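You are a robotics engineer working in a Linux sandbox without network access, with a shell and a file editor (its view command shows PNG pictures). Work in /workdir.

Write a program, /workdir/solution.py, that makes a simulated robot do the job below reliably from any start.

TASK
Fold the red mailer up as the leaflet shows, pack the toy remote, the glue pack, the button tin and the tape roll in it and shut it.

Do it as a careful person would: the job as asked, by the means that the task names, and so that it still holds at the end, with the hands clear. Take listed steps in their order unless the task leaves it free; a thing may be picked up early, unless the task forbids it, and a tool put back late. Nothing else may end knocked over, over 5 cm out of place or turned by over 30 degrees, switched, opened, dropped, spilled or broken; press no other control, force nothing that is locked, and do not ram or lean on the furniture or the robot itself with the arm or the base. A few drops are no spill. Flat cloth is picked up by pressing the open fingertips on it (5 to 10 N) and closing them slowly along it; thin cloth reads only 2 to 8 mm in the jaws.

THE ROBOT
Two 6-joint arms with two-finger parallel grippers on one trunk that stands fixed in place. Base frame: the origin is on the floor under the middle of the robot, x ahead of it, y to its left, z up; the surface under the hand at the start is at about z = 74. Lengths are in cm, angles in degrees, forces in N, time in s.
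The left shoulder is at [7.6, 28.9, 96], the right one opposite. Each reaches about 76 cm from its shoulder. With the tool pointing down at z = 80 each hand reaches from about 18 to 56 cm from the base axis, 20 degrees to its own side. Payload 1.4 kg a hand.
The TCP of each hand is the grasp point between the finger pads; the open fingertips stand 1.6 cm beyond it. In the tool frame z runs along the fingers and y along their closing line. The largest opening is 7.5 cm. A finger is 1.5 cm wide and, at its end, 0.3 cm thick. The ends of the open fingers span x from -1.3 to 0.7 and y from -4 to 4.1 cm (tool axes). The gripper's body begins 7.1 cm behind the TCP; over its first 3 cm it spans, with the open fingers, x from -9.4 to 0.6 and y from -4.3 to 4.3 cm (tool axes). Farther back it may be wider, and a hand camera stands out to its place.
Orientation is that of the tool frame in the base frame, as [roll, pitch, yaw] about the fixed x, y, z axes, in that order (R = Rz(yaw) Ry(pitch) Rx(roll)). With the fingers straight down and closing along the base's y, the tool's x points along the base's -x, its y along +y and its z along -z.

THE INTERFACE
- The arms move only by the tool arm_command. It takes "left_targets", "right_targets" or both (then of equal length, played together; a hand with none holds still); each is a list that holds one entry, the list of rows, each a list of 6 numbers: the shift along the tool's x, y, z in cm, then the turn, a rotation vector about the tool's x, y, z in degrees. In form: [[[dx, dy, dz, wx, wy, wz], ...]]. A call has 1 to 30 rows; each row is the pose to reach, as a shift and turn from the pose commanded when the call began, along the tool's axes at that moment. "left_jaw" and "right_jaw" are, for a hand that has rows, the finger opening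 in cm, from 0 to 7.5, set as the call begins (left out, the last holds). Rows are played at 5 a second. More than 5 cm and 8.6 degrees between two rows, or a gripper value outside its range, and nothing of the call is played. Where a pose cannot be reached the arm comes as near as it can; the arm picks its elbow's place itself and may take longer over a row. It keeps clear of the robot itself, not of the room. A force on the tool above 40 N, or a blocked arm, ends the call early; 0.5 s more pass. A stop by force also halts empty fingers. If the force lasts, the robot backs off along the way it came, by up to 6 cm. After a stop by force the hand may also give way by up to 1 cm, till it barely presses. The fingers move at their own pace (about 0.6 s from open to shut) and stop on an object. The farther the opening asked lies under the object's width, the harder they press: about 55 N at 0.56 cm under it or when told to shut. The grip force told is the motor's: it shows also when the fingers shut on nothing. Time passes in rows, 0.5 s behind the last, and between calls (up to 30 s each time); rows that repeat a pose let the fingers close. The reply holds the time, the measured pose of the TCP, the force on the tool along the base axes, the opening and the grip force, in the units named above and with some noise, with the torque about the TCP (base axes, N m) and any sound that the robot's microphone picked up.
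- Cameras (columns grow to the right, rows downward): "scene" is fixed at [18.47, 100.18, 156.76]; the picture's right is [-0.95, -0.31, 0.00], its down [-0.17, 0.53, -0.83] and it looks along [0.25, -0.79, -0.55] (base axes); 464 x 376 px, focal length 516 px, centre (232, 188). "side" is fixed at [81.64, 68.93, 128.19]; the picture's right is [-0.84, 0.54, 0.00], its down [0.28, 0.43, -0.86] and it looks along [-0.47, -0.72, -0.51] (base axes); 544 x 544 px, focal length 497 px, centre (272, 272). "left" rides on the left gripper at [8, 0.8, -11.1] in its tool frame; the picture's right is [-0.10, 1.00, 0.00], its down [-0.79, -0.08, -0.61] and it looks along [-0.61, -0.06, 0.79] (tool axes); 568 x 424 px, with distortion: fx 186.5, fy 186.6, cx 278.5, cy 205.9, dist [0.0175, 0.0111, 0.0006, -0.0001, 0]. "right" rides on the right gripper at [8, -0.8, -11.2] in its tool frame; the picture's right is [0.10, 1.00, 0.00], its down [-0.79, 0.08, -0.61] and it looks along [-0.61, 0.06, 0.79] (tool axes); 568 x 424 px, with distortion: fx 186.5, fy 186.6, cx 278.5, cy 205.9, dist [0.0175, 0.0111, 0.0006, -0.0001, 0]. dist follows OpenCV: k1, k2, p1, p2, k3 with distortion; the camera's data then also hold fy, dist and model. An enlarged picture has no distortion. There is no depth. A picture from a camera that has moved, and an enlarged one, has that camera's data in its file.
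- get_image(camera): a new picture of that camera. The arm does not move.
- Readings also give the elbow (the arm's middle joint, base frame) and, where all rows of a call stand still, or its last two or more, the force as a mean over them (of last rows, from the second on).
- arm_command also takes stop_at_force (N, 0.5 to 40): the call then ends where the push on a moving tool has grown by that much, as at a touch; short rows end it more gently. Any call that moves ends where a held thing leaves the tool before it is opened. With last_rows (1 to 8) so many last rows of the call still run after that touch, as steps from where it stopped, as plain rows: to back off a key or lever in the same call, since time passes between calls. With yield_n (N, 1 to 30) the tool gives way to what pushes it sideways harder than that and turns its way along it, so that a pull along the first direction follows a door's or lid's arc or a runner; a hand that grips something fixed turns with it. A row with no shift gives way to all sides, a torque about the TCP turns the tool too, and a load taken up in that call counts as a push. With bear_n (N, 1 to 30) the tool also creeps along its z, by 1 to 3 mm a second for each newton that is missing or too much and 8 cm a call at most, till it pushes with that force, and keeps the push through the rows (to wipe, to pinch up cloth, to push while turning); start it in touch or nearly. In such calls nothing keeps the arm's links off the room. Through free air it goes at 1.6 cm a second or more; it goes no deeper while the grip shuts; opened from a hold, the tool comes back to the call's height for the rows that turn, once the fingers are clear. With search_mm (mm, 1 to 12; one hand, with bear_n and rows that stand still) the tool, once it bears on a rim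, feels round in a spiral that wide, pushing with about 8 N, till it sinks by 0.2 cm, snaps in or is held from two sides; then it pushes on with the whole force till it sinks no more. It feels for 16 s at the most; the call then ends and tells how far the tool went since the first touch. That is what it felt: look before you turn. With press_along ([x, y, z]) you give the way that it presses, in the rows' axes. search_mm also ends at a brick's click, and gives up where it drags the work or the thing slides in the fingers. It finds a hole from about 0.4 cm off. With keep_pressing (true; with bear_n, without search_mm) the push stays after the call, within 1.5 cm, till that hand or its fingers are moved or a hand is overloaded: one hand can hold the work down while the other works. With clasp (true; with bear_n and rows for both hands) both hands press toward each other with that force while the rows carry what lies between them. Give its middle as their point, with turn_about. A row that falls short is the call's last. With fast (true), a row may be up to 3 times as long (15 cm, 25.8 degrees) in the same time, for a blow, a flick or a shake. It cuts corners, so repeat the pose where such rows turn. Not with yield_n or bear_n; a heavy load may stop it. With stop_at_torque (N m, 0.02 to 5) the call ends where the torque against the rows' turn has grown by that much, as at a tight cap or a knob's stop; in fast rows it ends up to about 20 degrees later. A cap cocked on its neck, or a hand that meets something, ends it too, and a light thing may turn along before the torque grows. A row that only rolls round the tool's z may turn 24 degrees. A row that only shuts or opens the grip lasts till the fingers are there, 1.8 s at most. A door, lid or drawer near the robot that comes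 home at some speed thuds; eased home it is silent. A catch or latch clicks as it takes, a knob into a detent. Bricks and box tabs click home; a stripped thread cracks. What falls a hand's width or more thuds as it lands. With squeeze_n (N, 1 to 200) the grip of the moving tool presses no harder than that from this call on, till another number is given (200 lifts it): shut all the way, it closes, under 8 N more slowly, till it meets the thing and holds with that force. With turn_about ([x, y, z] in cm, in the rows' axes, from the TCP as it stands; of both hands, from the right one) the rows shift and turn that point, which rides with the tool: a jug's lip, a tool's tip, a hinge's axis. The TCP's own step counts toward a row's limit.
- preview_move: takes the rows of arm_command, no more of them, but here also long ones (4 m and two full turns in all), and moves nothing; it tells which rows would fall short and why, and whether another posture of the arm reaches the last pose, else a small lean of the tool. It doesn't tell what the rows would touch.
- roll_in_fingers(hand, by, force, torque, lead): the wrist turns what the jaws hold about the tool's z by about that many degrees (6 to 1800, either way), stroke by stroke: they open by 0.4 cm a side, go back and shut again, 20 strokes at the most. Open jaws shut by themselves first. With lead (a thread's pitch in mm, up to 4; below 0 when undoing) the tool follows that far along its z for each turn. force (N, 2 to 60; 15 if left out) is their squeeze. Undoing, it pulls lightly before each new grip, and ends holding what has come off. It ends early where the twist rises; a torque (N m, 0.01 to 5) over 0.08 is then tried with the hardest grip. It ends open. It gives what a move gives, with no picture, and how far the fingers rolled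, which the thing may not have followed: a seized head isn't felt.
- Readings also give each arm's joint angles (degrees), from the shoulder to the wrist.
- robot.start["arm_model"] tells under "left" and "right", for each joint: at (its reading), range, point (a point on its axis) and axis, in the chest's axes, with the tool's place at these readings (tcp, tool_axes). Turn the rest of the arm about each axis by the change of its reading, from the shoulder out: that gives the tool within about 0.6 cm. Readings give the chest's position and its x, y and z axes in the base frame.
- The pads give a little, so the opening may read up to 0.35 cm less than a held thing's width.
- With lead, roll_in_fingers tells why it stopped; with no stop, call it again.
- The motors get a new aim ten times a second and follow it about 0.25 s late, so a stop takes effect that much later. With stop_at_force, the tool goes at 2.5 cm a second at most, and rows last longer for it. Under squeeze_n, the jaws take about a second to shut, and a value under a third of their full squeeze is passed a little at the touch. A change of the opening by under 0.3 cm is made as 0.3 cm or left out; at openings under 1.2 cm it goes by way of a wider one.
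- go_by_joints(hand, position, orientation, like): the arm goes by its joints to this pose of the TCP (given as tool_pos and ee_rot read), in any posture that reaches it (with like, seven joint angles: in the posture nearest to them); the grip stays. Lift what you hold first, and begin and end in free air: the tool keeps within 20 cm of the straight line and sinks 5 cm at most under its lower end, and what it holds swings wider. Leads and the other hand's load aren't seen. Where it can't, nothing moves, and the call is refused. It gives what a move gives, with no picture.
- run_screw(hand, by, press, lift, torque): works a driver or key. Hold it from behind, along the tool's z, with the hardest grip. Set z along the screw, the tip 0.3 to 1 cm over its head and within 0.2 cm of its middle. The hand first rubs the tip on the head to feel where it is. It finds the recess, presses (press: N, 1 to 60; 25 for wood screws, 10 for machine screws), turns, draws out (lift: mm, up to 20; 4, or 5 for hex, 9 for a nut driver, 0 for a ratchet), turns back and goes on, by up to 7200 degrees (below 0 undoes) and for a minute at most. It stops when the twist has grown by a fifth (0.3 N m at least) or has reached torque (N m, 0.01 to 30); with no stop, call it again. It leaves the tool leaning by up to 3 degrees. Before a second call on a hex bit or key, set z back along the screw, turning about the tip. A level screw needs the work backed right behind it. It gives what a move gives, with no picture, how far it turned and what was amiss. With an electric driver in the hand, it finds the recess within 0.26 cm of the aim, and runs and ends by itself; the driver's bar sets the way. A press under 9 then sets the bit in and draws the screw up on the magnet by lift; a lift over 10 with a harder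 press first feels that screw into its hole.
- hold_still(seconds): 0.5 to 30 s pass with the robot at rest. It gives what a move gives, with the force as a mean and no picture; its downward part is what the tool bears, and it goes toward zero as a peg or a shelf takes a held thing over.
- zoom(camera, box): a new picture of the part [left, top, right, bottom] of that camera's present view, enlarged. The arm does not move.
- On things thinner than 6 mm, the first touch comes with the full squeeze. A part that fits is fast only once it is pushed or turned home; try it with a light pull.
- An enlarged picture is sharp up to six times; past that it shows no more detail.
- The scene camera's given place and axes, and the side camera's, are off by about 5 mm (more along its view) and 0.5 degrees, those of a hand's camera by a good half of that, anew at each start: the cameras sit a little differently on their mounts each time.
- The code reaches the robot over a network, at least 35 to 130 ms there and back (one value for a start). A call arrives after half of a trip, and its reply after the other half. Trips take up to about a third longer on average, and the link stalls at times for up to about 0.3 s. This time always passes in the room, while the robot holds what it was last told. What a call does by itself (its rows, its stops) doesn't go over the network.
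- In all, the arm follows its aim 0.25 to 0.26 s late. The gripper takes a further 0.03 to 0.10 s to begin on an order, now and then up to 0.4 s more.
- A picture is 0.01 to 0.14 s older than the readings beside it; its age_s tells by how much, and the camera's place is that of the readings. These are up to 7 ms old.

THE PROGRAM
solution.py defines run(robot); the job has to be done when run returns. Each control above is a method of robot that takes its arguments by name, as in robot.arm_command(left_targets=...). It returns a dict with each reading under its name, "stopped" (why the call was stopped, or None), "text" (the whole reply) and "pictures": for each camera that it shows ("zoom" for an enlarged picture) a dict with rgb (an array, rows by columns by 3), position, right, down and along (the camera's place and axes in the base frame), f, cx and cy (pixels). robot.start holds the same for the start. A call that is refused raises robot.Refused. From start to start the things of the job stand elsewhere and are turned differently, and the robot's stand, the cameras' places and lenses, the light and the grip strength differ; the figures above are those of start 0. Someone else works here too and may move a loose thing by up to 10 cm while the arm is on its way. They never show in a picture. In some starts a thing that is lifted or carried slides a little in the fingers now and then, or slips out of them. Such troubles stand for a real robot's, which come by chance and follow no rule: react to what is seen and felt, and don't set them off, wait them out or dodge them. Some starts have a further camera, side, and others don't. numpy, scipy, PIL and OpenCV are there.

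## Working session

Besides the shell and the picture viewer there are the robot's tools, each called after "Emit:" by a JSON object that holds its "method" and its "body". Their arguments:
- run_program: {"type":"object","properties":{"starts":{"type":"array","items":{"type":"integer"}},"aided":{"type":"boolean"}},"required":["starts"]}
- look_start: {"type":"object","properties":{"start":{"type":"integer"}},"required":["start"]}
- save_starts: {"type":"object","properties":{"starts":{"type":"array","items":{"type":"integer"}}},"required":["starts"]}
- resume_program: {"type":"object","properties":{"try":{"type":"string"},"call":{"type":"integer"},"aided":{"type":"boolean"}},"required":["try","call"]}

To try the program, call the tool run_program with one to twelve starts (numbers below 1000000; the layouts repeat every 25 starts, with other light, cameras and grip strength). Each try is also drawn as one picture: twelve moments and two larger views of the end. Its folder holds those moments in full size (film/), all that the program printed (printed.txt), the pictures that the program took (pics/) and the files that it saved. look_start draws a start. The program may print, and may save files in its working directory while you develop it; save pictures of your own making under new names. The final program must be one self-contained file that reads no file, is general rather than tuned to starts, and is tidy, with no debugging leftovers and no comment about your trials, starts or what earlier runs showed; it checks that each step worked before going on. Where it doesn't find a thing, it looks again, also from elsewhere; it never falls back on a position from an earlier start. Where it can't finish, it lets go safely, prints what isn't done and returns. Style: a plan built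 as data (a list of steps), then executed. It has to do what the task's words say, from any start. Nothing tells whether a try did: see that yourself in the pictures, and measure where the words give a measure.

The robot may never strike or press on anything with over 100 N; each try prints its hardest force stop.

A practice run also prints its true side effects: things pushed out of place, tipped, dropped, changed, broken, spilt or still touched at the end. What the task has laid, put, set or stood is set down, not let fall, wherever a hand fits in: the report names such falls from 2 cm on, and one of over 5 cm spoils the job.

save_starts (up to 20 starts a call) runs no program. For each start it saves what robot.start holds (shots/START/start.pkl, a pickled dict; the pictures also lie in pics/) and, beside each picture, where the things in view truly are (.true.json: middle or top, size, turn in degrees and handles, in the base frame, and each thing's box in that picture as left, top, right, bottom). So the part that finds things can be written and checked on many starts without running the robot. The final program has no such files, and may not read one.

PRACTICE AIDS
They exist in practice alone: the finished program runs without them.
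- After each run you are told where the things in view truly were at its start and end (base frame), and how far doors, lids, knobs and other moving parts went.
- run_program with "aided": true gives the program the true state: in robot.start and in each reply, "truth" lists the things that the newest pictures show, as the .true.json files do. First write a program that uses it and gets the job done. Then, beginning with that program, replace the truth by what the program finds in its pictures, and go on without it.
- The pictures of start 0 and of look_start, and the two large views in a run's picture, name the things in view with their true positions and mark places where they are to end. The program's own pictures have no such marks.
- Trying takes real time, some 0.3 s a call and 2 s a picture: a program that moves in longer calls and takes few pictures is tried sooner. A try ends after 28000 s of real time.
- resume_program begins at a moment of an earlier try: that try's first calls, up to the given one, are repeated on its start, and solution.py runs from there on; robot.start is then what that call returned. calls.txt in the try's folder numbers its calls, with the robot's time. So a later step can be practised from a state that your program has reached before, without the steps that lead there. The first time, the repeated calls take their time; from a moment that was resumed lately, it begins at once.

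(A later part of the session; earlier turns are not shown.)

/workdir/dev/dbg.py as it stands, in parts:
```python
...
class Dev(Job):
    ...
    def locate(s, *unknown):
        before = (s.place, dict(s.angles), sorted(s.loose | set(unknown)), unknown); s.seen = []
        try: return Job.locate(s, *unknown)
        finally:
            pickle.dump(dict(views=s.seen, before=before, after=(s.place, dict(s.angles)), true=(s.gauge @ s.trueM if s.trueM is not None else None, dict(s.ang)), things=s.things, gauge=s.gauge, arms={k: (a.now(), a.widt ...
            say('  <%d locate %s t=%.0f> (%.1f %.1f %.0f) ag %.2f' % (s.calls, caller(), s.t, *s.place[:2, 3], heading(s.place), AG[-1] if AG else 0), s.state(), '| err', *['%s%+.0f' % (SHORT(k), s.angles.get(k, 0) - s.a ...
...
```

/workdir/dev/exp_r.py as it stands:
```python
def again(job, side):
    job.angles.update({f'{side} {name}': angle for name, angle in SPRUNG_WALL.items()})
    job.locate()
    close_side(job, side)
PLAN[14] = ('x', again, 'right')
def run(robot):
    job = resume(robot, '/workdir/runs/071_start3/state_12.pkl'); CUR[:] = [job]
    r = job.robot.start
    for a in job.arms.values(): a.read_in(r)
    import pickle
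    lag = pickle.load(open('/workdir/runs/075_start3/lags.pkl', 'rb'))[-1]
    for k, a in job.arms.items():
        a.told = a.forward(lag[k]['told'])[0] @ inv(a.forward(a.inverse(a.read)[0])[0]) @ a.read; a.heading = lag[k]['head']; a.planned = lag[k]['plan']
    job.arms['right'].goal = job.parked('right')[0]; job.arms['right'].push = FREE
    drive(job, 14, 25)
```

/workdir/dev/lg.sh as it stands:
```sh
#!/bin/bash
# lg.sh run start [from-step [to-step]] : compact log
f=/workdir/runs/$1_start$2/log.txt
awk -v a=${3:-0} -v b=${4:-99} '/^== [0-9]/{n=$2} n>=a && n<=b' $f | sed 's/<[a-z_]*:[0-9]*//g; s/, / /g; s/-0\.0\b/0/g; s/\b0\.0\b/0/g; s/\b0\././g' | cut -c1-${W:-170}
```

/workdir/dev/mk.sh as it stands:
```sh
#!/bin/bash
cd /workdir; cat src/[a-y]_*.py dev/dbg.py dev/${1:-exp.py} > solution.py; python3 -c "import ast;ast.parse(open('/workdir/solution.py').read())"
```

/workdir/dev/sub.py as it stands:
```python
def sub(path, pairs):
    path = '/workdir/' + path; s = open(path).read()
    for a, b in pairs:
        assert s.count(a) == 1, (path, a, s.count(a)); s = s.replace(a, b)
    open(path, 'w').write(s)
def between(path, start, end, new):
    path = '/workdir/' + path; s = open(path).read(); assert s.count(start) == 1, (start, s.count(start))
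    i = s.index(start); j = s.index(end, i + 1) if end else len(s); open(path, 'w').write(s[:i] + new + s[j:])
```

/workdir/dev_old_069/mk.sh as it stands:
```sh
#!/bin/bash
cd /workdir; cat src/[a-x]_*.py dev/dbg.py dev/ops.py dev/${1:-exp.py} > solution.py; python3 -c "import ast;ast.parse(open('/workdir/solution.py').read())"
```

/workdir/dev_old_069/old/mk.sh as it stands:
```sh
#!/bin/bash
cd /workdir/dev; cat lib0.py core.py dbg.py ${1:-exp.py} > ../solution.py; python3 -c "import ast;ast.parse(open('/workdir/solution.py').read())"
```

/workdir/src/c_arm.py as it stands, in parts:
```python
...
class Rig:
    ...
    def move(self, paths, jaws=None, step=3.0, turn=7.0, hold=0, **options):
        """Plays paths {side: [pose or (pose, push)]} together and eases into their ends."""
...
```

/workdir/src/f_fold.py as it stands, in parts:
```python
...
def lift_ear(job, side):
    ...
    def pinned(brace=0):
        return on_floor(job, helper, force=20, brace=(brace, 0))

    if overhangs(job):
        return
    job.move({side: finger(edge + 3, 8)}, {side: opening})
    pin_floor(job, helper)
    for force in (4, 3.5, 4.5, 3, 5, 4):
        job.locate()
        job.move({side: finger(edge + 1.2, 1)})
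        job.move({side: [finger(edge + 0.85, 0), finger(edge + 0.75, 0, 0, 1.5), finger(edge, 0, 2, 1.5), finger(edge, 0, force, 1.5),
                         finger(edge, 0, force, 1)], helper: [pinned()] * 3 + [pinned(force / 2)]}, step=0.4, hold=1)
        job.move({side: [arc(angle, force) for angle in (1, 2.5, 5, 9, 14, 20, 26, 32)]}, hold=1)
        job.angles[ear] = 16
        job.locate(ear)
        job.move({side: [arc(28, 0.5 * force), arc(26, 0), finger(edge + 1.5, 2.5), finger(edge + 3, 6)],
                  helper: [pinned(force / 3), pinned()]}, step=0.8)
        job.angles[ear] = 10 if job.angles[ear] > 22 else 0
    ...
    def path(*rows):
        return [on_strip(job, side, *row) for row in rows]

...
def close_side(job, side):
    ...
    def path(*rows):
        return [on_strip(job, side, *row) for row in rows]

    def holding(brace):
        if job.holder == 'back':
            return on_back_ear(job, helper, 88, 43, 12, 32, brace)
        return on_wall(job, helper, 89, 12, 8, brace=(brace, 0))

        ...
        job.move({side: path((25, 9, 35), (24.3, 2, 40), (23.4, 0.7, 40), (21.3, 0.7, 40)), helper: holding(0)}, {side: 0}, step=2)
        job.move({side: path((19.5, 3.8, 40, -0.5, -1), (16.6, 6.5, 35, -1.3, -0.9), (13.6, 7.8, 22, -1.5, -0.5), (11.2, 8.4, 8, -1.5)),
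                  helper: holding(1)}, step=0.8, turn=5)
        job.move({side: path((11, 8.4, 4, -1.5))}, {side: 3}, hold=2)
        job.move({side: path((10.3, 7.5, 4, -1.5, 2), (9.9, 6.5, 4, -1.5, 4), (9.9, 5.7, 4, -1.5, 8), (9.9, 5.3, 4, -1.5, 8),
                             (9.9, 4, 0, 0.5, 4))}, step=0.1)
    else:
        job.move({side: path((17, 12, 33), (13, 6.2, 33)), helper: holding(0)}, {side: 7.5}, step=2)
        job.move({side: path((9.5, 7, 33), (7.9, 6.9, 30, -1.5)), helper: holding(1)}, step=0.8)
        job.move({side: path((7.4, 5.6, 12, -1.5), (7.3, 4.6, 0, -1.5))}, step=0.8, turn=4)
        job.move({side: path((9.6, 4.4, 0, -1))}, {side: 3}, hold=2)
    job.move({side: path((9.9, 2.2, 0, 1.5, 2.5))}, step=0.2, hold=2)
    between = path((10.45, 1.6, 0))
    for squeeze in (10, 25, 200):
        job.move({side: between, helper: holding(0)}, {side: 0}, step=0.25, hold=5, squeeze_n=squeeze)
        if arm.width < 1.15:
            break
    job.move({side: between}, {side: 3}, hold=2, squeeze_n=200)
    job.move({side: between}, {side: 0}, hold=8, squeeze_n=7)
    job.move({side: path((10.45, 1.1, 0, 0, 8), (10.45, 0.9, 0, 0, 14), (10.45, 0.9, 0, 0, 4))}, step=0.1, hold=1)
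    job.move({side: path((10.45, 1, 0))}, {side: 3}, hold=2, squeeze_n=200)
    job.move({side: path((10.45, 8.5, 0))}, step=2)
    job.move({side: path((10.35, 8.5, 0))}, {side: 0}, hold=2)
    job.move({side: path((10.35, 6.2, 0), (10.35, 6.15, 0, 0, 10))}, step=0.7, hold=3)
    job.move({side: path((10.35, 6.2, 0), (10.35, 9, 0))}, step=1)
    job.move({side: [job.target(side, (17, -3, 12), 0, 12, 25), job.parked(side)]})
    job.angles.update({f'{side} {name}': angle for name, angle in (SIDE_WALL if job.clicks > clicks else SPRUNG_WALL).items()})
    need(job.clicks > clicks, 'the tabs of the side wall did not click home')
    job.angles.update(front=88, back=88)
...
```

```bash
cd /workdir; W=150 bash dev/lg.sh 080 3 14 19
```

```text
== 14 x call 314 t 384
  <317 locate again:2 t=384> (39.6 -1.1 -82) ag .72 front=80 back=89 LO=8 LT=4 RBE=90 RO=8 d(-.2 0 -0) | err front+89 lid+2
  [319 close_side:20] front=80 back=89 LBE=90 LO=8 LT=4 d(-.2 0 -0) |r e[-.1 -.1 .1] w7.49 |l e[.2 .1 .3] w0.23
  [321 close_side:21] front=80 back=89 LBE=90 LO=8 LT=4 RFE=89 RO=87 d(-.2 0 -0) |r e[-.3 .1 .3] w7.49 |l e[.3 .1 .3] w0.23
  [323 close_side:22] front=80 back=89 LBE=90 LO=8 LT=4 RFE=89 RO=89 d(-.2 0 -0) |r e[-.4 .5 .4] w7.49
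  !! call 324 close_side:23 stopped in row 4 (right hand): the held thing left the tool; the commanded pose is now the measured one
  [326 close_side:23] front=80 back=89 LBE=91 LO=8 LT=4 RFE=89 RO=89 RT=36 RI=99 d(-.3 -.2 -1) |r e[-.4 .3 .2] w3.04
  [328 close_side:24] front=80 back=89 LBE=91 LO=8 LT=4 RFE=89 RO=90 RT=51 RI=115 d(-.3 -.2 -1) |r e[.2 -.4 -.5] w3.00
  [330 close_side:27] front=80 back=89 LBE=90 LO=8 LT=4 RFE=90 RBE=90 RO=90 RT=56 RI=122 d(-.3 -.1 -0) |r e[-.3 -.2 -.1] w1.02 |l e[.2 .1 .2] w0.26
  [332 close_side:30] front=80 back=89 LBE=90 LO=8 LT=4 RFE=90 RO=90 RI=116 d(-.3 -.1 -0) |r e[-.4 0 -.1] w3.04
  [334 close_side:31] front=80 back=89 LBE=90 LO=8 LT=4 RFE=90 RBE=90 RO=90 RT=58 RI=121 d(-.2 0 -0) |r e[-.2 0 -.1] w0.82
  [336 close_side:32] front=80 back=89 LBE=90 LO=8 LT=4 RFE=90 RBE=90 RO=90 RT=60 RI=119 d(-.2 0 -0) |r e[-.2 .1 0] w0.89
  [338 close_side:33] front=80 back=89 LBE=90 LO=8 LT=4 RFE=90 RO=90 RT=52 RI=115 d(-.2 0 -0) |r e[-.3 .2 0] w3.00
  [339 close_side:34]  |r e[.1 0 -.2] w3.00
  [340 close_side:35]  |r e[0 0 -.1] w0.00
  [342 close_side:36] front=80 back=89 LO=8 LT=4 RO=37 RT=33 RI=90 d(-.1 .2 1) |r e[-.2 .4 .7] w0.00
  [343 close_side:37]  |r e[-.1 0 0] w0.00
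  [344 close_side:38]  |r e[-.1 0 -.1] w0.00
Traceback (most recent call last):
  File "solution.py" line 1114 in close_side
    need(job.clicks > clicks 'the tabs of the side wall did not click home')
    ~~~~^^^^^^^^^^^^^^^^^^^^^^^^^^^^^^^^^^^^^^^^^^^^^^^^^^^^^^^^^^^^^^^^^^^^^
  File "solution.py" line 173 in need
    raise Failed(complaint)
<run_path>.Failed: the tabs of the side wall did not click home
```

```bash
cd /workdir; python3 - <<'EOF'
exec(open('/workdir/dev/sub.py').read())
sub('src/f_fold.py', [('''        job.move({side: path((9.5, 7, 33), (7.9, 6.9, 30, -1.5)), helper: holding(1)}, step=0.8)
        job.move({side: path((7.4, 5.6, 12, -1.5), (7.3, 4.6, 0, -1.5))}, step=0.8, turn=4)
        job.move({side: path((9.6, 4.4, 0, -1))}, {side: 3}, hold=2)
''', '''        job.move({side: path((9.5, 7, 36), (8, 7.3, 38, -1.5)), helper: holding(1)}, step=0.8)
        job.move({side: path((9.8, 6.2, 38, -1.5))}, {side: 3}, step=0.8, hold=2)
        job.move({side: path((9.7, 5.3, 18, -1.5, 2), (9.7, 4, 0, -0.5, 4))}, step=0.1, turn=2)
''')])
EOF
sed -i 's/    job.locate()\n    close_side/XX/' dev/exp_r.py; python3 - <<'EOF'
s=open('/workdir/dev/exp_r.py').read()
s=s.replace("    job.locate()\n    close_side", "    job.angles['front'] = 80\n    job.locate()\n    close_side")
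open('/workdir/dev/exp_r.py','w').write(s)
EOF
bash dev/mk.sh exp_r.py
```

```text
(no output)
```

Emit:
{"method": "resume_program", "body": {"try": "075_start3", "call": 341, "aided": true}}

```text
start 3: the program ran to its end; ended at 463 s after 30 calls; force stops 0; side effects: mailer left back ear is still touched; mailer lid is still touched; mailer left dust is still touched; picture: runs/081_start3/film.png
truly, at the start (base frame, cm): red mailer middle [38.8, -1.6, 74.1], turned -68.0 degrees; toy remote middle [60.8, 41.3, 75.7], turned 68.0 degrees; red mailer inside top [39.1, -1.4, 74.3], turned -68.0 degrees; glue pack middle [45.5, -34.9, 75.8], turned -104.0 degrees; button tin middle [34.5, -33.7, 75.8], turned -96.0 degrees; tape roll middle [55.5, 29.4, 75.7], turned 156.0 degrees; red mailer right front ear middle [36.1, -16.6, 74.1], turned to -0.0 degrees (shut 90.0, open 0.0); red mailer front wall middle [31.1, -4.7, 74.1], turned to -0.0 degrees (shut 90.0, open 0.0); red mailer right outer wall middle [44.0, -14.3, 74.1], turned to -0.0 degrees (shut 90.0, open 0.0); red mailer right wall top middle [45.2, -17.3, 74.1], turned to 0.0 degrees (shut 90.0, open 0.0); red mailer right inner wall middle [46.4, -20.2, 74.1], turned to 0.0 degrees (shut 90.0, open 0.0); red mailer left front ear middle [26.3, 7.2, 74.1], turned to -0.0 degrees (shut 90.0, open 0.0); red mailer right back ear middle [51.2, -10.4, 74.1], turned to 0.0 degrees (shut 90.0, open 0.0); red mailer back wall middle [46.5, 1.6, 74.1], turned to -0.0 degrees (shut 90.0, open 0.0); red mailer left outer wall middle [33.6, 11.2, 74.1], turned to -0.0 degrees (shut 90.0, open 0.0); goods board middle [39.5, -34.2, 74.4], turned -96.0 degrees
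truly, at the end (base frame, cm): red mailer middle [39.2, -1.2, 74.1], turned -83.0 degrees; toy remote middle [60.8, 41.3, 75.7], turned 68.0 degrees; red mailer inside top [39.6, -1.1, 74.3], turned -83.0 degrees; glue pack middle [45.5, -34.9, 75.8], turned -104.0 degrees; button tin middle [34.5, -33.7, 75.8], turned -96.0 degrees; tape roll middle [55.5, 29.4, 75.7], turned 156.0 degrees; red mailer left back ear middle [40.8, 9.6, 76.8], turned to 90.3 degrees (shut 90.0, open 0.0); red mailer left outer wall middle [37.5, 12.4, 74.6], turned to 8.3 degrees (shut 90.0, open 0.0); red mailer left front ear middle [34.3, 9.0, 77.3], turned to 85.8 degrees (shut 90.0, open 0.0); red mailer left wall top middle [37.1, 15.6, 75.1], turned to 3.5 degrees (shut 90.0, open 0.0); red mailer left lid wing middle [42.8, 11.2, 85.2], turned to 1.1 degrees (shut 90.0, open 0.0); red mailer left inner wall middle [36.7, 18.7, 75.8], turned to 1.2 degrees (shut 90.0, open 0.0); red mailer back wall middle [44.5, -0.5, 77.1], turned to 91.7 degrees (shut 90.0, open 0.0); red mailer front wall middle [33.4, -1.9, 77.0], turned to 79.6 degrees (shut 90.0, open 0.0); red mailer lid middle [44.3, -0.5, 85.2], turned to -0.6 degrees (shut 90.0, open 0.0); red mailer right wall top middle [41.1, -15.5, 79.0], turned to 45.7 degrees (shut 90.0, open 0.0)
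truly, parts that move: red mailer right front ear turns from 90 (shut) to 0 (open) degrees: -0 at the start, -0 to 89.9 on the way, 86 at the end; red mailer front wall turns from 90 (shut) to 0 (open) degrees: -0 at the start, -0 to 79.6 on the way, 79.6 at the end; red mailer right outer wall turns from 90 (shut) to 0 (open) degrees: -0 at the start, -0 to 90.2 on the way, 50.8 at the end; red mailer right wall top turns from 90 (shut) to 0 (open) degrees: 0 at the start, 0 to 65.9 on the way, 45.7 at the end; red mailer right inner wall turns from 90 (shut) to 0 (open) degrees: 0 at the start, 0 to 115.4 on the way, 67 at the end; red mailer left front ear turns from 90 (shut) to 0 (open) degrees: -0 at the start, -0 to 85.8 on the way, 85.8 at the end; red mailer right back ear turns from 90 (shut) to 0 (open) degrees: 0 at the start, 0 to 89.7 on the way, 87.9 at the end; red mailer back wall turns from 90 (shut) to 0 (open) degrees: -0 at the start, -0 to 91.7 on the way, 91.7 at the end
step 14 x call 343 Failed('the tabs of the side wall did not click home')
```

```bash
cd /workdir; W=150 bash dev/lg.sh 081 3 14 17
```

```text
== 14 x call 314 t 384
  <317 locate again:3 t=384> (39.6 -1.2 -82) ag .78 front=80 back=89 LO=8 LT=4 RBE=90 RO=8 d(-.3 0 -0) | err lid+2
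  [319 close_side:20] front=80 back=89 LBE=90 LO=8 LT=4 d(-.3 0 -0) |r e[-.1 0 .1] w7.49 |l e[.2 .1 .3] w0.23
  [321 close_side:21] front=80 back=89 LBE=90 LO=8 LT=4 RFE=89 RO=87 d(-.3 0 -0) |r e[-.2 0 .1] w7.49 |l e[.2 .2 .3] w0.23
  [323 close_side:22] front=80 back=89 LBE=93 LO=8 LT=4 RFE=89 RO=87 d(-.5 -.3 -2) |r e[-.3 -.1 .1] w2.97
  [325 close_side:23] front=80 back=89 LBE=93 LO=8 LT=4 RFE=89 RO=88 RT=63 RI=90 d(-.5 -.3 -2) |r e[-.6 -.8 -.8] w2.97
  [327 close_side:24] front=80 back=89 LBE=93 LO=8 LT=4 RFE=89 RO=89 RT=64 RI=103 d(-.5 -.3 -2) |r e[0 -.6 -.4] w2.97
  [329 close_side:27] front=80 back=89 LBE=92 LO=8 LT=4 RFE=90 RBE=90 RO=90 RT=64 RI=115 d(-.4 -.1 -1) |r e[-.4 -.2 0] w0.89 |l e[.1 .1 .3] w0.26
  [331 close_side:30] front=80 back=89 LBE=91 LO=8 LT=4 RFE=89 RO=89 RT=62 RI=105 d(-.4 -.1 -1) |r e[-.4 -.1 0] w3.00
  [333 close_side:31] front=80 back=89 LBE=91 LO=8 LT=4 RFE=90 RBE=90 RO=90 RT=66 RI=114 d(-.4 0 -0) |r e[-.3 -.1 0] w0.86
  [335 close_side:32] front=80 back=89 LBE=91 LO=8 LT=4 RFE=90 RBE=90 RO=90 RT=66 RI=114 d(-.4 0 -0) |r e[-.3 -.1 .7] w0.86
  [337 close_side:33] front=80 back=89 LBE=91 LO=8 LT=4 RFE=89 RO=89 RT=64 RI=104 d(-.4 0 -0) |r e[-.4 0 .5] w2.97
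  [338 close_side:34]  |r e[0 .1 .1] w2.97
  [339 close_side:35]  |r e[.1 -.1 .1] w0.00
  [341 close_side:36] front=80 back=89 LBE=90 LO=8 LT=4 RI=70 d(-.3 0 -0) |r e[.1 .2 .6] w0.00
  [342 close_side:37]  |r e[0 0 .1] w0.00
  [343 close_side:38]  |r e[.1 .1 0] w0.00
Traceback (most recent call last):
  File "solution.py" line 1114 in close_side
    need(job.clicks > clicks 'the tabs of the side wall did not click home')
    ~~~~^^^^^^^^^^^^^^^^^^^^^^^^^^^^^^^^^^^^^^^^^^^^^^^^^^^^^^^^^^^^^^^^^^^^^
  File "solution.py" line 173 in need
    raise Failed(complaint)
<run_path>.Failed: the tabs of the side wall did not click home
```

```bash
cd /workdir; python3 - <<'EOF'
exec(open('/workdir/dev/sub.py').read())
sub('src/f_fold.py', [('''        job.move({side: path((9.8, 6.2, 38, -1.5))}, {side: 3}, step=0.8, hold=2)
        job.move({side: path((9.7, 5.3, 18, -1.5, 2), (9.7, 4, 0, -0.5, 4))}, step=0.1, turn=2)
''', '''        job.move({side: path((10.1, 6.2, 42, -1.5))}, {side: 2.2}, step=0.8, hold=2)
        job.move({side: path((10, 5.4, 22, -1.5, 3), (10, 4.2, 0, -0.5, 4))}, step=0.1, turn=2)
'''), ('''    between = path((10.45, 1.6, 0))
    for squeeze in (10, 25, 200):
        job.move({side: between, helper: holding(0)}, {side: 0}, step=0.25, hold=5, squeeze_n=squeeze)
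        if arm.width < 1.15:
            break
    job.move({side: between}, {side: 3}, hold=2, squeeze_n=200)
    job.move({side: between}, {side: 0}, hold=8, squeeze_n=7)
    job.move({side: path((10.45, 1.1, 0, 0, 8), (10.45, 0.9, 0, 0, 14), (10.45, 0.9, 0, 0, 4))}, step=0.1, hold=1)
''', '''    for squeeze in (10, 25, 200):
        job.move({side: path((10.45, 1.2, 0)), helper: holding(0)}, {side: 0}, step=0.25, hold=5, squeeze_n=squeeze)
        if arm.width < 1.15:
            break
    job.move({side: path((10.45, 1.2, 0), (10.45, 1.2, 0), (10.45, 1.2, 0), (10.45, 2.6, 0))}, {side: 3}, squeeze_n=200)
    job.move({side: path((10.45, 1.8, 0, 0, 2), (10.45, 1.2, 0, 0, 12), (10.45, 1, 0, 0, 16), (10.45, 1, 0, 0, 4))}, {side: 0},
             step=0.12, hold=1, squeeze_n=6)
''')])
EOF
bash dev/mk.sh; python3 dev/dry.py 0 39 0 -90 14 17 2>&1 | tail -12
```

```text
(no output)
```

Emit:
{"method": "run_program", "body": {"starts": [0,3,7,8], "aided": true}}

```text
start 0: the program ran to its end; ended at 647 s after 514 calls; force stops 0; side effects: mailer front is still touched; picture: runs/082_start0/film.png
truly, at the start (base frame, cm): red mailer middle [40.5, -7.3, 74.1], turned -133.0 degrees; toy remote middle [43.7, 24.8, 75.7], turned -135.0 degrees; red mailer inside top [40.8, -7.6, 74.3], turned -133.0 degrees; glue pack middle [62.0, -43.4, 75.8], turned -58.0 degrees; button tin middle [53.6, -50.5, 75.8], turned -50.0 degrees; tape roll middle [53.2, 33.6, 75.7], turned -47.0 degrees; red mailer right back ear middle [37.7, -22.3, 74.1], turned to 0.0 degrees (shut 90.0, open 0.0); red mailer right wall top middle [28.9, -19.7, 74.1], turned to 0.0 degrees (shut 90.0, open 0.0); red mailer right lid wing middle [44.5, -27.2, 74.1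], turned to 0.0 degrees (shut 90.0, open 0.0); red mailer right outer wall middle [31.1, -17.3, 74.1], turned to -0.0 degrees (shut 90.0, open 0.0); red mailer right inner wall middle [26.7, -22.0, 74.1], turned to 0.0 degrees (shut 90.0, open 0.0); red mailer front wall middle [34.4, -1.6, 74.1], turned to 0.0 degrees (shut 90.0, open 0.0); red mailer left front ear middle [43.3, 7.7, 74.1], turned to -0.0 degrees (shut 90.0, open 0.0); red mailer back wall middle [46.6, -12.9, 74.1], turned to -0.0 degrees (shut 90.0, open 0.0); red mailer right front ear middle [25.7, -11.1, 74.1], turned to -0.0 degrees (shut 90.0, open 0.0); red mailer lid middle [52.5, -18.5, 74.1], turned to -0.0 degrees (shut 90.0, open 0.0)
truly, at the end (base frame, cm): red mailer middle [40.5, -6.0, 74.2], turned -94.0 degrees; toy remote middle [42.9, -6.4, 75.2], turned 86.0 degrees; red mailer inside top [40.9, -6.0, 74.3], turned -94.0 degrees; glue pack middle [38.8, -5.9, 75.3], turned -93.0 degrees; button tin middle [37.8, -11.9, 75.3], turned -32.0 degrees; tape roll middle [38.6, 0.1, 75.3], turned -63.0 degrees; red mailer right front ear middle [36.8, -16.3, 76.9], turned to 89.5 degrees (shut 90.0, open 0.0); red mailer right wall top middle [39.8, -16.5, 80.0], turned to 81.2 degrees (shut 90.0, open 0.0); red mailer right inner wall middle [39.8, -16.1, 77.2], turned to 98.0 degrees (shut 90.0, open 0.0); red mailer right outer wall middle [39.8, -16.8, 77.1], turned to 89.6 degrees (shut 90.0, open 0.0); red mailer front wall middle [35.1, -5.7, 77.0], turned to 89.5 degrees (shut 90.0, open 0.0); red mailer right back ear middle [42.9, -16.7, 76.9], turned to 89.5 degrees (shut 90.0, open 0.0); red mailer right lid wing middle [45.4, -18.2, 85.3], turned to 0.5 degrees (shut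 90.0, open 0.0); red mailer back wall middle [45.9, -6.4, 77.1], turned to 89.2 degrees (shut 90.0, open 0.0); red mailer lid middle [46.2, -6.4, 85.2], turned to -1.5 degrees (shut 90.0, open 0.0); red mailer left lid wing middle [44.8, 4.0, 85.3], turned to 74.8 degrees (shut 90.0, open 0.0)
truly, parts that move: red mailer right back ear turns from 90 (shut) to 0 (open) degrees: 0 at the start, 0 to 156.1 on the way, 89.5 at the end; red mailer right wall top turns from 90 (shut) to 0 (open) degrees: 0 at the start, 0 to 98.2 on the way, 81.2 at the end; red mailer right lid wing turns from 90 (shut) to 0 (open) degrees: 0 at the start, 0 to 0.5 on the way, 0.5 at the end; red mailer right outer wall turns from 90 (shut) to 0 (open) degrees: -0 at the start, -0 to 90.4 on the way, 89.6 at the end; red mailer right inner wall turns from 90 (shut) to 0 (open) degrees: 0 at the start, 0 to 110.2 on the way, 98 at the end; red mailer front wall turns from 90 (shut) to 0 (open) degrees: 0 at the start, 0 to 137.7 on the way, 89.5 at the end; red mailer left front ear turns from 90 (shut) to 0 (open) degrees: -0 at the start, -4.2 to 153.5 on the way, 89.5 at the end; red mailer back wall turns from 90 (shut) to 0 (open) degrees: -0 at the start, -0.3 to 90 on the way, 89.2 at the end
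step 22 fold the left wing in call 513 Failed('the wing springs back too far')

start 3: the program ran to its end; ended at 763 s after 572 calls; force stops 0; side effects: none; picture: runs/082_start3/film.png
truly, at the start (base frame, cm): red mailer middle [38.8, -1.6, 74.1], turned -68.0 degrees; toy remote middle [60.8, 41.3, 75.7], turned 68.0 degrees; red mailer inside top [39.1, -1.4, 74.3], turned -68.0 degrees; glue pack middle [45.5, -34.9, 75.8], turned -104.0 degrees; button tin middle [34.5, -33.7, 75.8], turned -96.0 degrees; tape roll middle [55.5, 29.4, 75.7], turned 156.0 degrees; red mailer right front ear middle [36.1, -16.6, 74.1], turned to -0.0 degrees (shut 90.0, open 0.0); red mailer front wall middle [31.1, -4.7, 74.1], turned to -0.0 degrees (shut 90.0, open 0.0); red mailer right outer wall middle [44.0, -14.3, 74.1], turned to -0.0 degrees (shut 90.0, open 0.0); red mailer right wall top middle [45.2, -17.3, 74.1], turned to 0.0 degrees (shut 90.0, open 0.0); red mailer right inner wall middle [46.4, -20.2, 74.1], turned to 0.0 degrees (shut 90.0, open 0.0); red mailer left front ear middle [26.3, 7.2, 74.1], turned to -0.0 degrees (shut 90.0, open 0.0); red mailer right back ear middle [51.2, -10.4, 74.1], turned to 0.0 degrees (shut 90.0, open 0.0); red mailer back wall middle [46.5, 1.6, 74.1], turned to -0.0 degrees (shut 90.0, open 0.0); red mailer left outer wall middle [33.6, 11.2, 74.1], turned to -0.0 degrees (shut 90.0, open 0.0); goods board middle [39.5, -34.2, 74.4], turned -96.0 degrees
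truly, at the end (base frame, cm): red mailer middle [37.9, -3.1, 74.1], turned -116.0 degrees; toy remote middle [39.9, -4.2, 75.2], turned -117.0 degrees; red mailer inside top [38.3, -3.3, 74.3], turned -116.0 degrees; glue pack middle [35.5, -2.0, 75.3], turned -116.0 degrees; button tin middle [32.0, -7.6, 75.3], turned -117.0 degrees; tape roll middle [38.3, 3.7, 75.2], turned 132.0 degrees; red mailer right lid wing middle [35.2, -12.1, 84.1], turned to 102.0 degrees (shut 90.0, open 0.0); red mailer right wall top middle [33.3, -12.5, 80.0], turned to 81.7 degrees (shut 90.0, open 0.0); red mailer right back ear middle [36.0, -13.9, 76.9], turned to 89.5 degrees (shut 90.0, open 0.0); red mailer right outer wall middle [33.1, -12.8, 77.1], turned to 89.6 degrees (shut 90.0, open 0.0); red mailer right inner wall middle [33.4, -12.2, 77.2], turned to 97.5 degrees (shut 90.0, open 0.0); goods board middle [39.5, -34.2, 74.4], turned -96.0 degrees; red mailer right front ear middle [30.5, -11.2, 76.9], turned to 89.5 degrees (shut 90.0, open 0.0); red mailer lid middle [41.0, -4.6, 84.8], turned to 22.3 degrees (shut 90.0, open 0.0); red mailer left wall top middle [42.6, 6.3, 80.0], turned to 88.1 degrees (shut 90.0, open 0.0); red mailer left lid wing middle [43.5, 4.9, 84.1], turned to 92.5 degrees (shut 90.0, open 0.0)
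truly, parts that move: red mailer right front ear turns from 90 (shut) to 0 (open) degrees: -0 at the start, -6.8 to 153.5 on the way, 89.5 at the end; red mailer front wall turns from 90 (shut) to 0 (open) degrees: -0 at the start, -0 to 139 on the way, 89.6 at the end; red mailer right outer wall turns from 90 (shut) to 0 (open) degrees: -0 at the start, -0 to 90.4 on the way, 89.6 at the end; red mailer right wall top turns from 90 (shut) to 0 (open) degrees: 0 at the start, 0 to 98.6 on the way, 81.7 at the end; red mailer right inner wall turns from 90 (shut) to 0 (open) degrees: 0 at the start, 0 to 104 on the way, 97.5 at the end; red mailer left front ear turns from 90 (shut) to 0 (open) degrees: -0 at the start, -6.3 to 152 on the way, 89.6 at the end; red mailer right back ear turns from 90 (shut) to 0 (open) degrees: 0 at the start, 0 to 159.6 on the way, 89.5 at the end; red mailer back wall turns from 90 (shut) to 0 (open) degrees: -0 at the start, -0.2 to 91.3 on the way, 91.3 at the end
done 25 t 763

start 7: the program ran to its end; ended at 369 s after 285 calls; force stops 0; side effects: mailer left back ear is still touched; picture: runs/082_start7/film.png
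truly, at the start (base frame, cm): red mailer middle [47.3, -1.6, 74.1], turned -81.0 degrees; toy remote middle [59.5, 33.4, 75.7], turned 171.0 degrees; red mailer inside top [47.7, -1.5, 74.3], turned -81.0 degrees; glue pack middle [56.5, -43.6, 75.8], turned 65.0 degrees; button tin middle [67.0, -46.8, 75.8], turned 73.0 degrees; tape roll middle [72.2, 30.9, 75.7], turned -101.0 degrees; red mailer right front ear middle [41.3, -15.6, 74.1], turned to -0.0 degrees (shut 90.0, open 0.0); red mailer right outer wall middle [49.5, -15.1, 74.1], turned to -0.0 degrees (shut 90.0, open 0.0); red mailer right wall top middle [50.0, -18.3, 74.1], turned to 0.0 degrees (shut 90.0, open 0.0); red mailer front wall middle [39.1, -2.9, 74.1], turned to -0.0 degrees (shut 90.0, open 0.0); red mailer right inner wall middle [50.5, -21.5, 74.1], turned to 0.0 degrees (shut 90.0, open 0.0); red mailer right back ear middle [57.4, -13.0, 74.1], turned to 0.0 degrees (shut 90.0, open 0.0); red mailer back wall middle [55.5, -0.3, 74.1], turned to -0.0 degrees (shut 90.0, open 0.0); red mailer left front ear middle [37.2, 9.8, 74.1], turned to -0.0 degrees (shut 90.0, open 0.0); red mailer right lid wing middle [65.5, -10.6, 74.1], turned to 0.0 degrees (shut 90.0, open 0.0); red mailer left outer wall middle [45.1, 12.0, 74.1], turned to -0.0 degrees (shut 90.0, open 0.0)
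truly, at the end (base frame, cm): red mailer middle [40.5, 0.9, 74.1], turned -87.0 degrees; toy remote middle [59.5, 33.4, 75.7], turned 171.0 degrees; red mailer inside top [40.9, 0.9, 74.3], turned -87.0 degrees; glue pack middle [56.5, -43.6, 75.8], turned 65.0 degrees; button tin middle [67.0, -46.8, 75.8], turned 73.0 degrees; tape roll middle [72.2, 30.9, 75.7], turned -101.0 degrees; red mailer left back ear middle [43.1, 11.6, 77.0], turned to 88.9 degrees (shut 90.0, open 0.0); red mailer left outer wall middle [39.9, 14.6, 74.6], turned to 9.0 degrees (shut 90.0, open 0.0); red mailer left front ear middle [36.5, 11.4, 77.2], turned to 85.3 degrees (shut 90.0, open 0.0); red mailer left wall top middle [39.7, 17.8, 75.1], turned to 1.1 degrees (shut 90.0, open 0.0); red mailer left lid wing middle [45.5, 13.0, 85.3], turned to 0.5 degrees (shut 90.0, open 0.0); red mailer left inner wall middle [39.6, 20.9, 75.7], turned to 1.2 degrees (shut 90.0, open 0.0); red mailer back wall middle [46.0, 1.2, 77.1], turned to 89.0 degrees (shut 90.0, open 0.0); red mailer front wall middle [34.7, 0.6, 77.0], turned to 81.5 degrees (shut 90.0, open 0.0); red mailer lid middle [46.1, 1.2, 85.2], turned to 0.5 degrees (shut 90.0, open 0.0); red mailer right wall top middle [41.2, -13.4, 79.0], turned to 54.7 degrees (shut 90.0, open 0.0)
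truly, parts that move: red mailer right front ear turns from 90 (shut) to 0 (open) degrees: -0 at the start, -2.5 to 151.6 on the way, 85 at the end; red mailer right outer wall turns from 90 (shut) to 0 (open) degrees: -0 at the start, -0 to 90.5 on the way, 51.7 at the end; red mailer right wall top turns from 90 (shut) to 0 (open) degrees: 0 at the start, 0 to 95.5 on the way, 54.7 at the end; red mailer front wall turns from 90 (shut) to 0 (open) degrees: -0 at the start, -0 to 136.5 on the way, 81.5 at the end; red mailer right inner wall turns from 90 (shut) to 0 (open) degrees: 0 at the start, 0 to 110.5 on the way, 56.6 at the end; red mailer right back ear turns from 90 (shut) to 0 (open) degrees: 0 at the start, 0 to 166.2 on the way, 89.4 at the end; red mailer back wall turns from 90 (shut) to 0 (open) degrees: -0 at the start, -0 to 89 on the way, 89 at the end; red mailer left front ear turns from 90 (shut) to 0 (open) degrees: -0 at the start, -2.5 to 151.8 on the way, 85.3 at the end
step 14 roll the right side wall in call 284 Failed('the tabs of the side wall did not click home')

start 8: the program ran to its end; ended at 648 s after 498 calls; force stops 0; side effects: mailer front is still touched; picture: runs/082_start8/film.png
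truly, at the start (base frame, cm): red mailer middle [35.2, 3.0, 74.1], turned -84.0 degrees; toy remote middle [55.6, 33.7, 75.7], turned -25.0 degrees; red mailer inside top [35.6, 3.1, 74.3], turned -84.0 degrees; glue pack middle [54.3, -34.2, 75.8], turned -54.0 degrees; button tin middle [46.4, -41.9, 75.8], turned -46.0 degrees; tape roll middle [44.0, 39.6, 75.7], turned 63.0 degrees; red mailer left wall top middle [33.4, 19.9, 74.1], turned to 0.0 degrees (shut 90.0, open 0.0); red mailer left outer wall middle [33.7, 16.7, 74.1], turned to -0.0 degrees (shut 90.0, open 0.0); red mailer left inner wall middle [33.1, 23.1, 74.1], turned to 0.0 degrees (shut 90.0, open 0.0); red mailer left back ear middle [42.0, 16.7, 74.1], turned to 0.0 degrees (shut 90.0, open 0.0); red mailer left front ear middle [25.7, 14.9, 74.1], turned to -0.0 degrees (shut 90.0, open 0.0); red mailer right front ear middle [28.5, -10.6, 74.1], turned to -0.0 degrees (shut 90.0, open 0.0); red mailer right wall top middle [37.0, -13.9, 74.1], turned to 0.0 degrees (shut 90.0, open 0.0); red mailer right inner wall middle [37.4, -17.0, 74.1], turned to 0.0 degrees (shut 90.0, open 0.0); red mailer right outer wall middle [36.7, -10.6, 74.1], turned to -0.0 degrees (shut 90.0, open 0.0); red mailer left lid wing middle [50.4, 16.5, 74.1], turned to 0.0 degrees (shut 90.0, open 0.0)
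truly, at the end (base frame, cm): red mailer middle [39.1, -2.2, 74.2], turned -91.0 degrees; toy remote middle [41.6, -2.3, 75.2], turned -91.0 degrees; red mailer inside top [39.5, -2.2, 74.3], turned -91.0 degrees; glue pack middle [37.0, -2.3, 75.3], turned -91.0 degrees; button tin middle [36.7, -8.2, 75.3], turned -32.0 degrees; tape roll middle [37.1, 3.9, 75.3], turned 49.0 degrees; red mailer right front ear middle [35.9, -12.7, 76.9], turned to 89.5 degrees (shut 90.0, open 0.0); red mailer right wall top middle [38.9, -12.7, 80.0], turned to 81.6 degrees (shut 90.0, open 0.0); red mailer right inner wall middle [38.9, -12.4, 77.2], turned to 97.6 degrees (shut 90.0, open 0.0); red mailer right outer wall middle [38.9, -13.1, 77.1], turned to 89.6 degrees (shut 90.0, open 0.0); red mailer front wall middle [33.7, -2.1, 77.0], turned to 89.6 degrees (shut 90.0, open 0.0); red mailer right back ear middle [42.0, -12.8, 76.9], turned to 89.5 degrees (shut 90.0, open 0.0); red mailer right lid wing middle [44.6, -14.2, 85.3], turned to 0.5 degrees (shut 90.0, open 0.0); red mailer back wall middle [44.6, -2.3, 77.1], turned to 89.2 degrees (shut 90.0, open 0.0); red mailer lid middle [44.8, -2.3, 85.2], turned to -1.5 degrees (shut 90.0, open 0.0); red mailer left wall top middle [39.3, 8.3, 80.0], turned to 81.5 degrees (shut 90.0, open 0.0)
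truly, parts that move: red mailer left wall top turns from 90 (shut) to 0 (open) degrees: 0 at the start, 0 to 99.6 on the way, 81.5 at the end; red mailer left outer wall turns from 90 (shut) to 0 (open) degrees: -0 at the start, -0 to 90.4 on the way, 89.6 at the end; red mailer left inner wall turns from 90 (shut) to 0 (open) degrees: 0 at the start, 0 to 107.9 on the way, 97.7 at the end; red mailer left back ear turns from 90 (shut) to 0 (open) degrees: 0 at the start, 0 to 158.2 on the way, 89.5 at the end; red mailer left front ear turns from 90 (shut) to 0 (open) degrees: -0 at the start, -14 to 152.1 on the way, 89.5 at the end; red mailer right front ear turns from 90 (shut) to 0 (open) degrees: -0 at the start, -17.3 to 152 on the way, 89.5 at the end; red mailer right wall top turns from 90 (shut) to 0 (open) degrees: 0 at the start, 0 to 99 on the way, 81.6 at the end; red mailer right inner wall turns from 90 (shut) to 0 (open) degrees: 0 at the start, 0 to 110.6 on the way, 97.6 at the end
step 22 fold the left wing in call 497 Failed('the wing springs back too far')
```

```bash
cd /workdir; W=160 bash dev/lg.sh 082 7 14 14 | head -16; W=160 bash dev/lg.sh 082 3 14 14;  W=160 bash dev/lg.sh 082 0 22 22 | head; W=160 bash dev/lg.sh 082 8 22 22 | head;  W=160 bash dev/lg.sh 082 3 22 25
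```

```text
== 14 roll the right side wall in call 257 t 323
  [259 close_side:13] front=82 back=88 LBE=90 LO=9 RBE=90 RO=12 d(0 0 -0) |r e[.2 -.1 0] w0.00 |l e[.3 .1 .1] w0.20
  [261 close_side:14] front=82 back=88 LBE=91 LO=9 RFE=90 RBE=90 RO=90 RT=4 RI=4 d(-.1 -.2 -0) |r e[-.6 0 .1] w0.00 |l e[.3 0 0] w0.20
  [263 close_side:16] front=82 back=88 LBE=92 LO=9 RFE=90 RBE=91 RO=90 RT=12 RI=9 d(-.3 -.4 -1) |r e[.5 -.3 -.1] w2.96
  [266 close_side:17] front=82 back=88 LBE=92 LO=9 RFE=90 RBE=90 RO=90 RT=93 RI=55 d(-.3 -.3 -1) |r e[-.4 -.8 -.6] w3.03
  [268 close_side:24] front=82 back=88 LBE=92 LO=9 RFE=89 RBE=90 RO=89 RT=96 RI=65 d(-.3 -.3 -1) |r e[-.1 -.6 -.4] w3.03
  [270 close_side:26] front=82 back=88 LBE=90 LO=9 RFE=89 RO=89 RT=93 RI=68 d(-.1 -.1 1) |r e[-.6 0 .5] w2.41 |l e[.2 -.1 0] w0.27
  [272 close_side:26] front=82 back=88 LO=9 RFE=90 RO=90 RT=70 RI=110 d(-.2 0 1) |r e[.1 .3 .5] w0.88 |l e[0 -.1 0] w0.24
  [274 close_side:29] front=82 back=88 LO=9 RFE=89 RO=88 RT=72 RI=83 d(-.2 0 1) |r e[-.6 .3 .3] w2.99
  [276 close_side:30] front=82 back=88 LO=9 RFE=89 RO=89 RT=72 RI=101 d(-.2 0 1) |r e[-.3 0 -.3] w1.60
  [278 close_side:32] front=82 back=88 LO=9 RFE=89 RO=89 RT=73 RI=96 d(-.2 0 1) |r e[0 .2 0] w3.03
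  [279 close_side:33]  |r e[-.1 .2 0] w2.99
  [280 close_side:34]  |r e[0 0 0] w0.00
  [282 close_side:35] front=82 back=88 LO=9 RO=52 RT=57 RI=60 d(-.1 .1 2) |r e[-.3 .1 .6] w0.00
  [283 close_side:36]  |r e[-.1 0 0] w0.00
  [284 close_side:37]  |r e[0 .2 0] w0.00
== 14 roll the right side wall in call 288 t 356
  [290 close_side:13] front=83 back=88 RT=10 d(-.2 0 0) |r e[0 -.1 0] w0.00 |l e[.2 .1 .4] w0.20
  [292 close_side:14] front=83 back=88 LBE=91 RO=85 RT=16 RI=4 d(-.3 -.2 -1) |r e[-.5 .1 .1] w0.00 |l e[.3 .1 .3] w0.20
  [294 close_side:16] front=83 back=88 LBE=91 RFE=90 RBE=90 RO=90 RT=22 RI=7 d(-.3 -.3 -2) |r e[0 -.1 0] w2.97
  [297 close_side:17] front=83 back=88 LBE=91 RFE=90 RBE=90 RO=90 RT=98 RI=45 d(-.3 -.3 -2) |r e[-.6 -.2 -.2] w3.00
  [299 close_side:24] front=83 back=88 LBE=91 RFE=90 RBE=90 RO=90 RT=99 RI=60 d(-.3 -.3 -2) |r e[-.4 -.1 -.2] w3.04
  [301 close_side:26] front=83 back=88 LBE=90 RFE=89 RO=89 RT=97 RI=63 d(-.2 -.2 -1) |r e[-.8 .2 .8] w2.38 |l e[.2 0 .3] w0.26
  [303 close_side:26] front=83 back=88 LBE=90 RFE=89 RO=90 RT=91 RI=71 d(-.2 -.2 -1) |r e[-.8 .2 .8] w2.24 |l e[.1 .1 .3] w0.23
  [305 close_side:26] front=83 back=88 LBE=90 RFE=90 RO=90 RT=76 RI=104 d(-.3 -.1 0) |r e[-.2 .4 .7] w0.86 |l e[.1 .1 .3] w0.20
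  [307 close_side:29] front=83 back=88 LBE=90 RFE=89 RO=90 RT=80 RI=99 d(-.3 -.1 0) |r e[-.1 .2 .3] w2.94
  !! call 308 close_side:30 heard: click click
  [309 close_side:30] front=83 back=88 LBE=90 RFE=90 RO=90 RT=81 RI=99 d(-.2 0 0) |r e[-.1 .1 .6] w0.89
  [311 close_side:32] front=83 back=88 LBE=90 RFE=90 RO=90 RT=82 RI=98 d(-.2 0 0) |r e[-.2 .2 .7] w2.97
  [312 close_side:33]  |r e[-.1 .1 .1] w2.97
  [313 close_side:34]  |r e[0 0 .1] w0.00
  [315 close_side:35] front=83 back=88 LBE=90 RFE=90 RO=90 RT=82 RI=98 d(-.2 0 0) |r e[-.1 .2 .5] w0.00
  [316 close_side:36]  |r e[-.1 0 .1] w0.00
  [317 close_side:37]  |r e[.1 0 -.2] w0.00
  <320 locate close_side:41 t=406> (39.6 .4 -89) ag .80 front=88 back=88 LBE=90 d(-.1 0 0) | err
== 22 fold the left wing in call 492 t 614
  [494 hold_wall:4]  d(-.2 0 -0) |r e[0 -.2 0] w2.99
  [496 hold_wall:5]  d(-.2 0 -0) |r e[-.1 -.1 0] w2.99
  [498 hold_wall:6]  d(-.3 .1 1) |r e[0 0 0] w0.26
  [500 hold_wall:8]  d(-.3 .1 -0) |r e[-.2 .1 .1] w0.26
  <503 locate fold_wing:11 t=623> (39.5 -5.5 -91) ag .78  d(-.4 0 -0) | err LW+4
  [504 fold_wing:13]  |l e[-.2 -.5 -.7] w0.00
  [507 fold_wing:14] LW=124 d(.1 .6 -3) |l e[-2.2 .8 .2] w0.00
  [509 fold_wing:16]  |l e[.1 .2 0] w0.00
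  [510 fold_wing:17]  |l e[0 .2 0] w0.00
== 22 fold the left wing in call 476 t 614
  [478 hold_wall:4]  d(-.1 0 0) |r e[-.1 -.2 0] w3.00
  [480 hold_wall:5]  d(-.1 0 0) |r e[.1 -.2 -.1] w3.00
  [482 hold_wall:6]  d(-.1 -.1 0) |r e[.1 -.1 -.1] w0.26
  [484 hold_wall:8]  d(-.1 -.1 0) |r e[-.2 -.1 .1] w0.26
  <487 locate fold_wing:11 t=623> (37.8 -2.0 -90) ag .86  d(-.1 0 1) | err LW+5
  [488 fold_wing:13]  |l e[-.2 -.2 -.2] w0.00
  [491 fold_wing:14] lid=-5 LW=172 d(.1 .3 -1) |l e[0 .3 .1] w0.00
  [493 fold_wing:16]  |l e[0 .1 .1] w0.00
  [494 fold_wing:17]  |l e[0 0 0] w0.00
== 22 fold the left wing in call 477 t 608
  [479 hold_wall:4] LT=86 LI=93 d(-.1 -.1 0) |r e[-.1 -.1 0] w2.97
  [481 hold_wall:5] LT=86 LI=93 d(-.1 -.1 0) |r e[.1 -.1 -.1] w2.97
  [483 hold_wall:6] LT=86 LI=93 d(-.1 -.1 0) |r e[.1 -.1 -.2] w0.26
  [485 hold_wall:8] LT=86 LI=93 d(-.1 -.1 0) |r e[-.1 .1 0] w0.26
  <488 locate fold_wing:11 t=617> (40.4 .4 -90) ag .86 LT=86 LI=93 d(-.2 0 0) | err
  [489 fold_wing:13]  |l e[0 -.1 -.2] w0.00
  [492 fold_wing:14] lid=-6 LT=86 LI=93 LW=155 d(.1 .5 -3) |l e[-.8 .3 -.1] w0.00
  [494 fold_wing:16]  |l e[0 .1 .1] w0.00
  [495 fold_wing:17]  |l e[0 .2 .1] w0.00
  <498 locate fold_wing:19 t=641> (41.0 .3 -93) ag .85 LT=86 LI=93 LW=92 d(.1 -.1 -0) | err LW+5 lid-2 tuck+3
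== 23 fold the right wing in call 499 t 643
  [501 hold_wall:4] LT=86 LI=93 LW=92 d(.1 -.1 -0) |l e[.3 -.2 .1] w3.00
  [503 hold_wall:5] LT=86 LI=93 LW=92 d(.1 -.1 -0) |l e[.1 .1 .1] w3.00
  [505 hold_wall:6] LT=86 LI=93 LW=92 d(.1 -.1 -0) |l e[.1 .1 .1] w0.26
  [507 release_wall:3] LT=86 LI=93 LW=92 d(.1 -.1 -0) |r e[.1 -.2 -.2] w0.26
  [508 release_wall:4]  |r e[-.1 0 0] w2.97
  [510 hold_wall:8] LT=86 LI=93 LW=92 d(.1 -.1 -0) |l e[.2 .2 .3] w0.26
  <513 locate fold_wing:11 t=658> (40.9 .3 -94) ag .88 LT=86 LI=93 LW=92 d(0 -.1 0) | err tuck+2
  [514 fold_wing:13]  |r e[-.1 .2 0] w0.00
  [517 fold_wing:14] lid=-6 LT=86 LI=93 LW=92 RW=172 d(-.2 .2 1) |r e[-.1 .2 .1] w0.00
  [519 fold_wing:16]  |r e[0 .1 .1] w0.00
  [520 fold_wing:17]  |r e[0 .1 0] w0.00
  <523 locate fold_wing:19 t=683> (41.2 .3 -92) ag .92 lid=-2 LT=86 LI=93 LW=92 d(-.1 0 -0) | err lid-2 tuck+2
== 24 crease the tuck flap call 524 t 684
  [526 hold_wall:8] lid=-2 LT=86 LI=93 LW=92 d(-.1 0 -0) |l e[.2 .2 .3] w0.26
  <529 locate crease_tuck:14 t=685> (41.1 .3 -92) ag .89 lid=-2 LT=86 LI=93 LW=92 d(-.2 0 -0) | err
  [531 crease_tuck:16] lid=-2 LT=86 LI=93 LW=92 d(-.2 0 -0) |r e[-.6 .4 0] w4.52
  [533 crease_tuck:17] lid=-2 LT=86 LI=93 LW=92 d(-.2 0 -0) |r e[0 0 -.1] w4.52
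  [535 crease_tuck:18] lid=-2 LT=86 LI=93 LW=92 d(-.2 0 -0) |r e[0 0 -.1] w0.20
  [537 crease_tuck:20] back=83 lid=-32 tuck=116 LT=86 LI=93 LW=92 d(-.3 .1 1) |r e[0 0 .7] w0.23 |l e[.1 .2 .2] w0.26
  [540 crease_tuck:23] back=83 lid=-10 tuck=75 LT=86 LI=93 LW=92 d(-.2 0 1) |r e[.2 .2 0] w0.20 |l e[.1 .2 .1] w0.26
  [542 crease_tuck:24] lid=-12 tuck=75 LT=86 LI=93 LW=92 d(-.2 0 1) |r e[0 0 0] w4.03
  [544 release_wall:3] lid=-12 tuck=75 LT=86 LI=93 LW=92 d(-.2 0 1) |l e[.1 0 .2] w0.26
  [546 release_wall:4] lid=-12 tuck=75 LT=86 LI=93 LW=92 d(-.2 0 1) |l e[-.1 .1 0] w2.97
  <549 locate crease_tuck:27 t=721> (41.3 .5 -92) ag .90 lid=-12 tuck=75 LT=86 LI=93 LW=92 d(.1 -.2 0) | err lid+2 tuck-7
== 25 shut the lid call 550 t 723
  [552 shut_lid:7] lid=-12 tuck=68 LT=86 LI=93 LW=92 d(.1 -.2 0) |l e[-.1 -.1 .1] w0.00
  [554 cage_tuck:12] lid=-12 tuck=68 LT=86 LI=93 LW=92 d(.1 -.2 0) |r e[-.2 -.2 .4] w5.31
  [556 cage_tuck:13] lid=16 tuck=110 LT=86 LI=93 LW=92 d(.1 -.2 -1) |r e[-.3 0 .3] w5.35
  [558 cage_tuck:15] lid=10 tuck=116 LT=86 LI=93 LW=92 d(-.1 -.4 -1) |r e[-.3 .9 .7] w4.88
   moved toy remote [42.8 .3 75.2] -> [44.5 -2.5 75.3] -101.0 1
   moved glue pack [38.2 .4 75.3] -> [39.7 -1.6 75.3] -100.0 1
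   moved button tin [38.2 -5.9 75.3] -> [38.8 -8.0 75.3] -101.0 1
   moved tape roll [38.5 6.5 75.2] -> [40.7 4.5 75.3] 148.0 1
  [560 shut_lid:18] lid=58 tuck=116 LT=86 LI=93 d(2.0 1.2 -8) |r e[1.7 1.3 2.0] w4.95 |l e[-1.6 -.3 1.5] w0.00
   moved toy remote [44.5 -2.5 75.3] -> [40.2 -4.1 76.1] -118.0 7
   moved glue pack [39.7 -1.6 75.3] -> [35.8 -1.8 75.6] -116.0 7
   moved button tin [38.8 -8.0 75.3] -> [32.3 -7.4 75.6] -117.0 7
   moved tape roll [40.7 4.5 75.3] -> [38.6 3.9 75.6] 132.0 7
  [562 shut_lid:20] lid=53 tuck=69 LT=87 LI=93 d(3.3 -2.5 -25) up0.6/7 |r e[-.4 .5 .8] w5.45 |l e[-.4 -.4 -1.2] w0.00
  [564 shut_lid:22] lid=27 tuck=62 LT=87 LI=92 LW=92 d(3.2 -3.1 -24) |l e[-.3 -.3 -.6] w0.00 |r e[0 .2 .2] w5.45
  [567 shut_lid:24] lid=22 tuck=62 LT=88 LI=91 LW=92 d(3.4 -2.9 -24) |l e[-.2 .3 .1] w0.00 |r e[.2 .1 .1] w5.45
  <571 locate shut_lid:27 t=761> (38.5 -2.9 -116) ag .70 lid=22 tuck=62 LT=88 LI=91 LW=92 d(.1 -.2 0) | err lid+107 tuck+58
== end call 572
```

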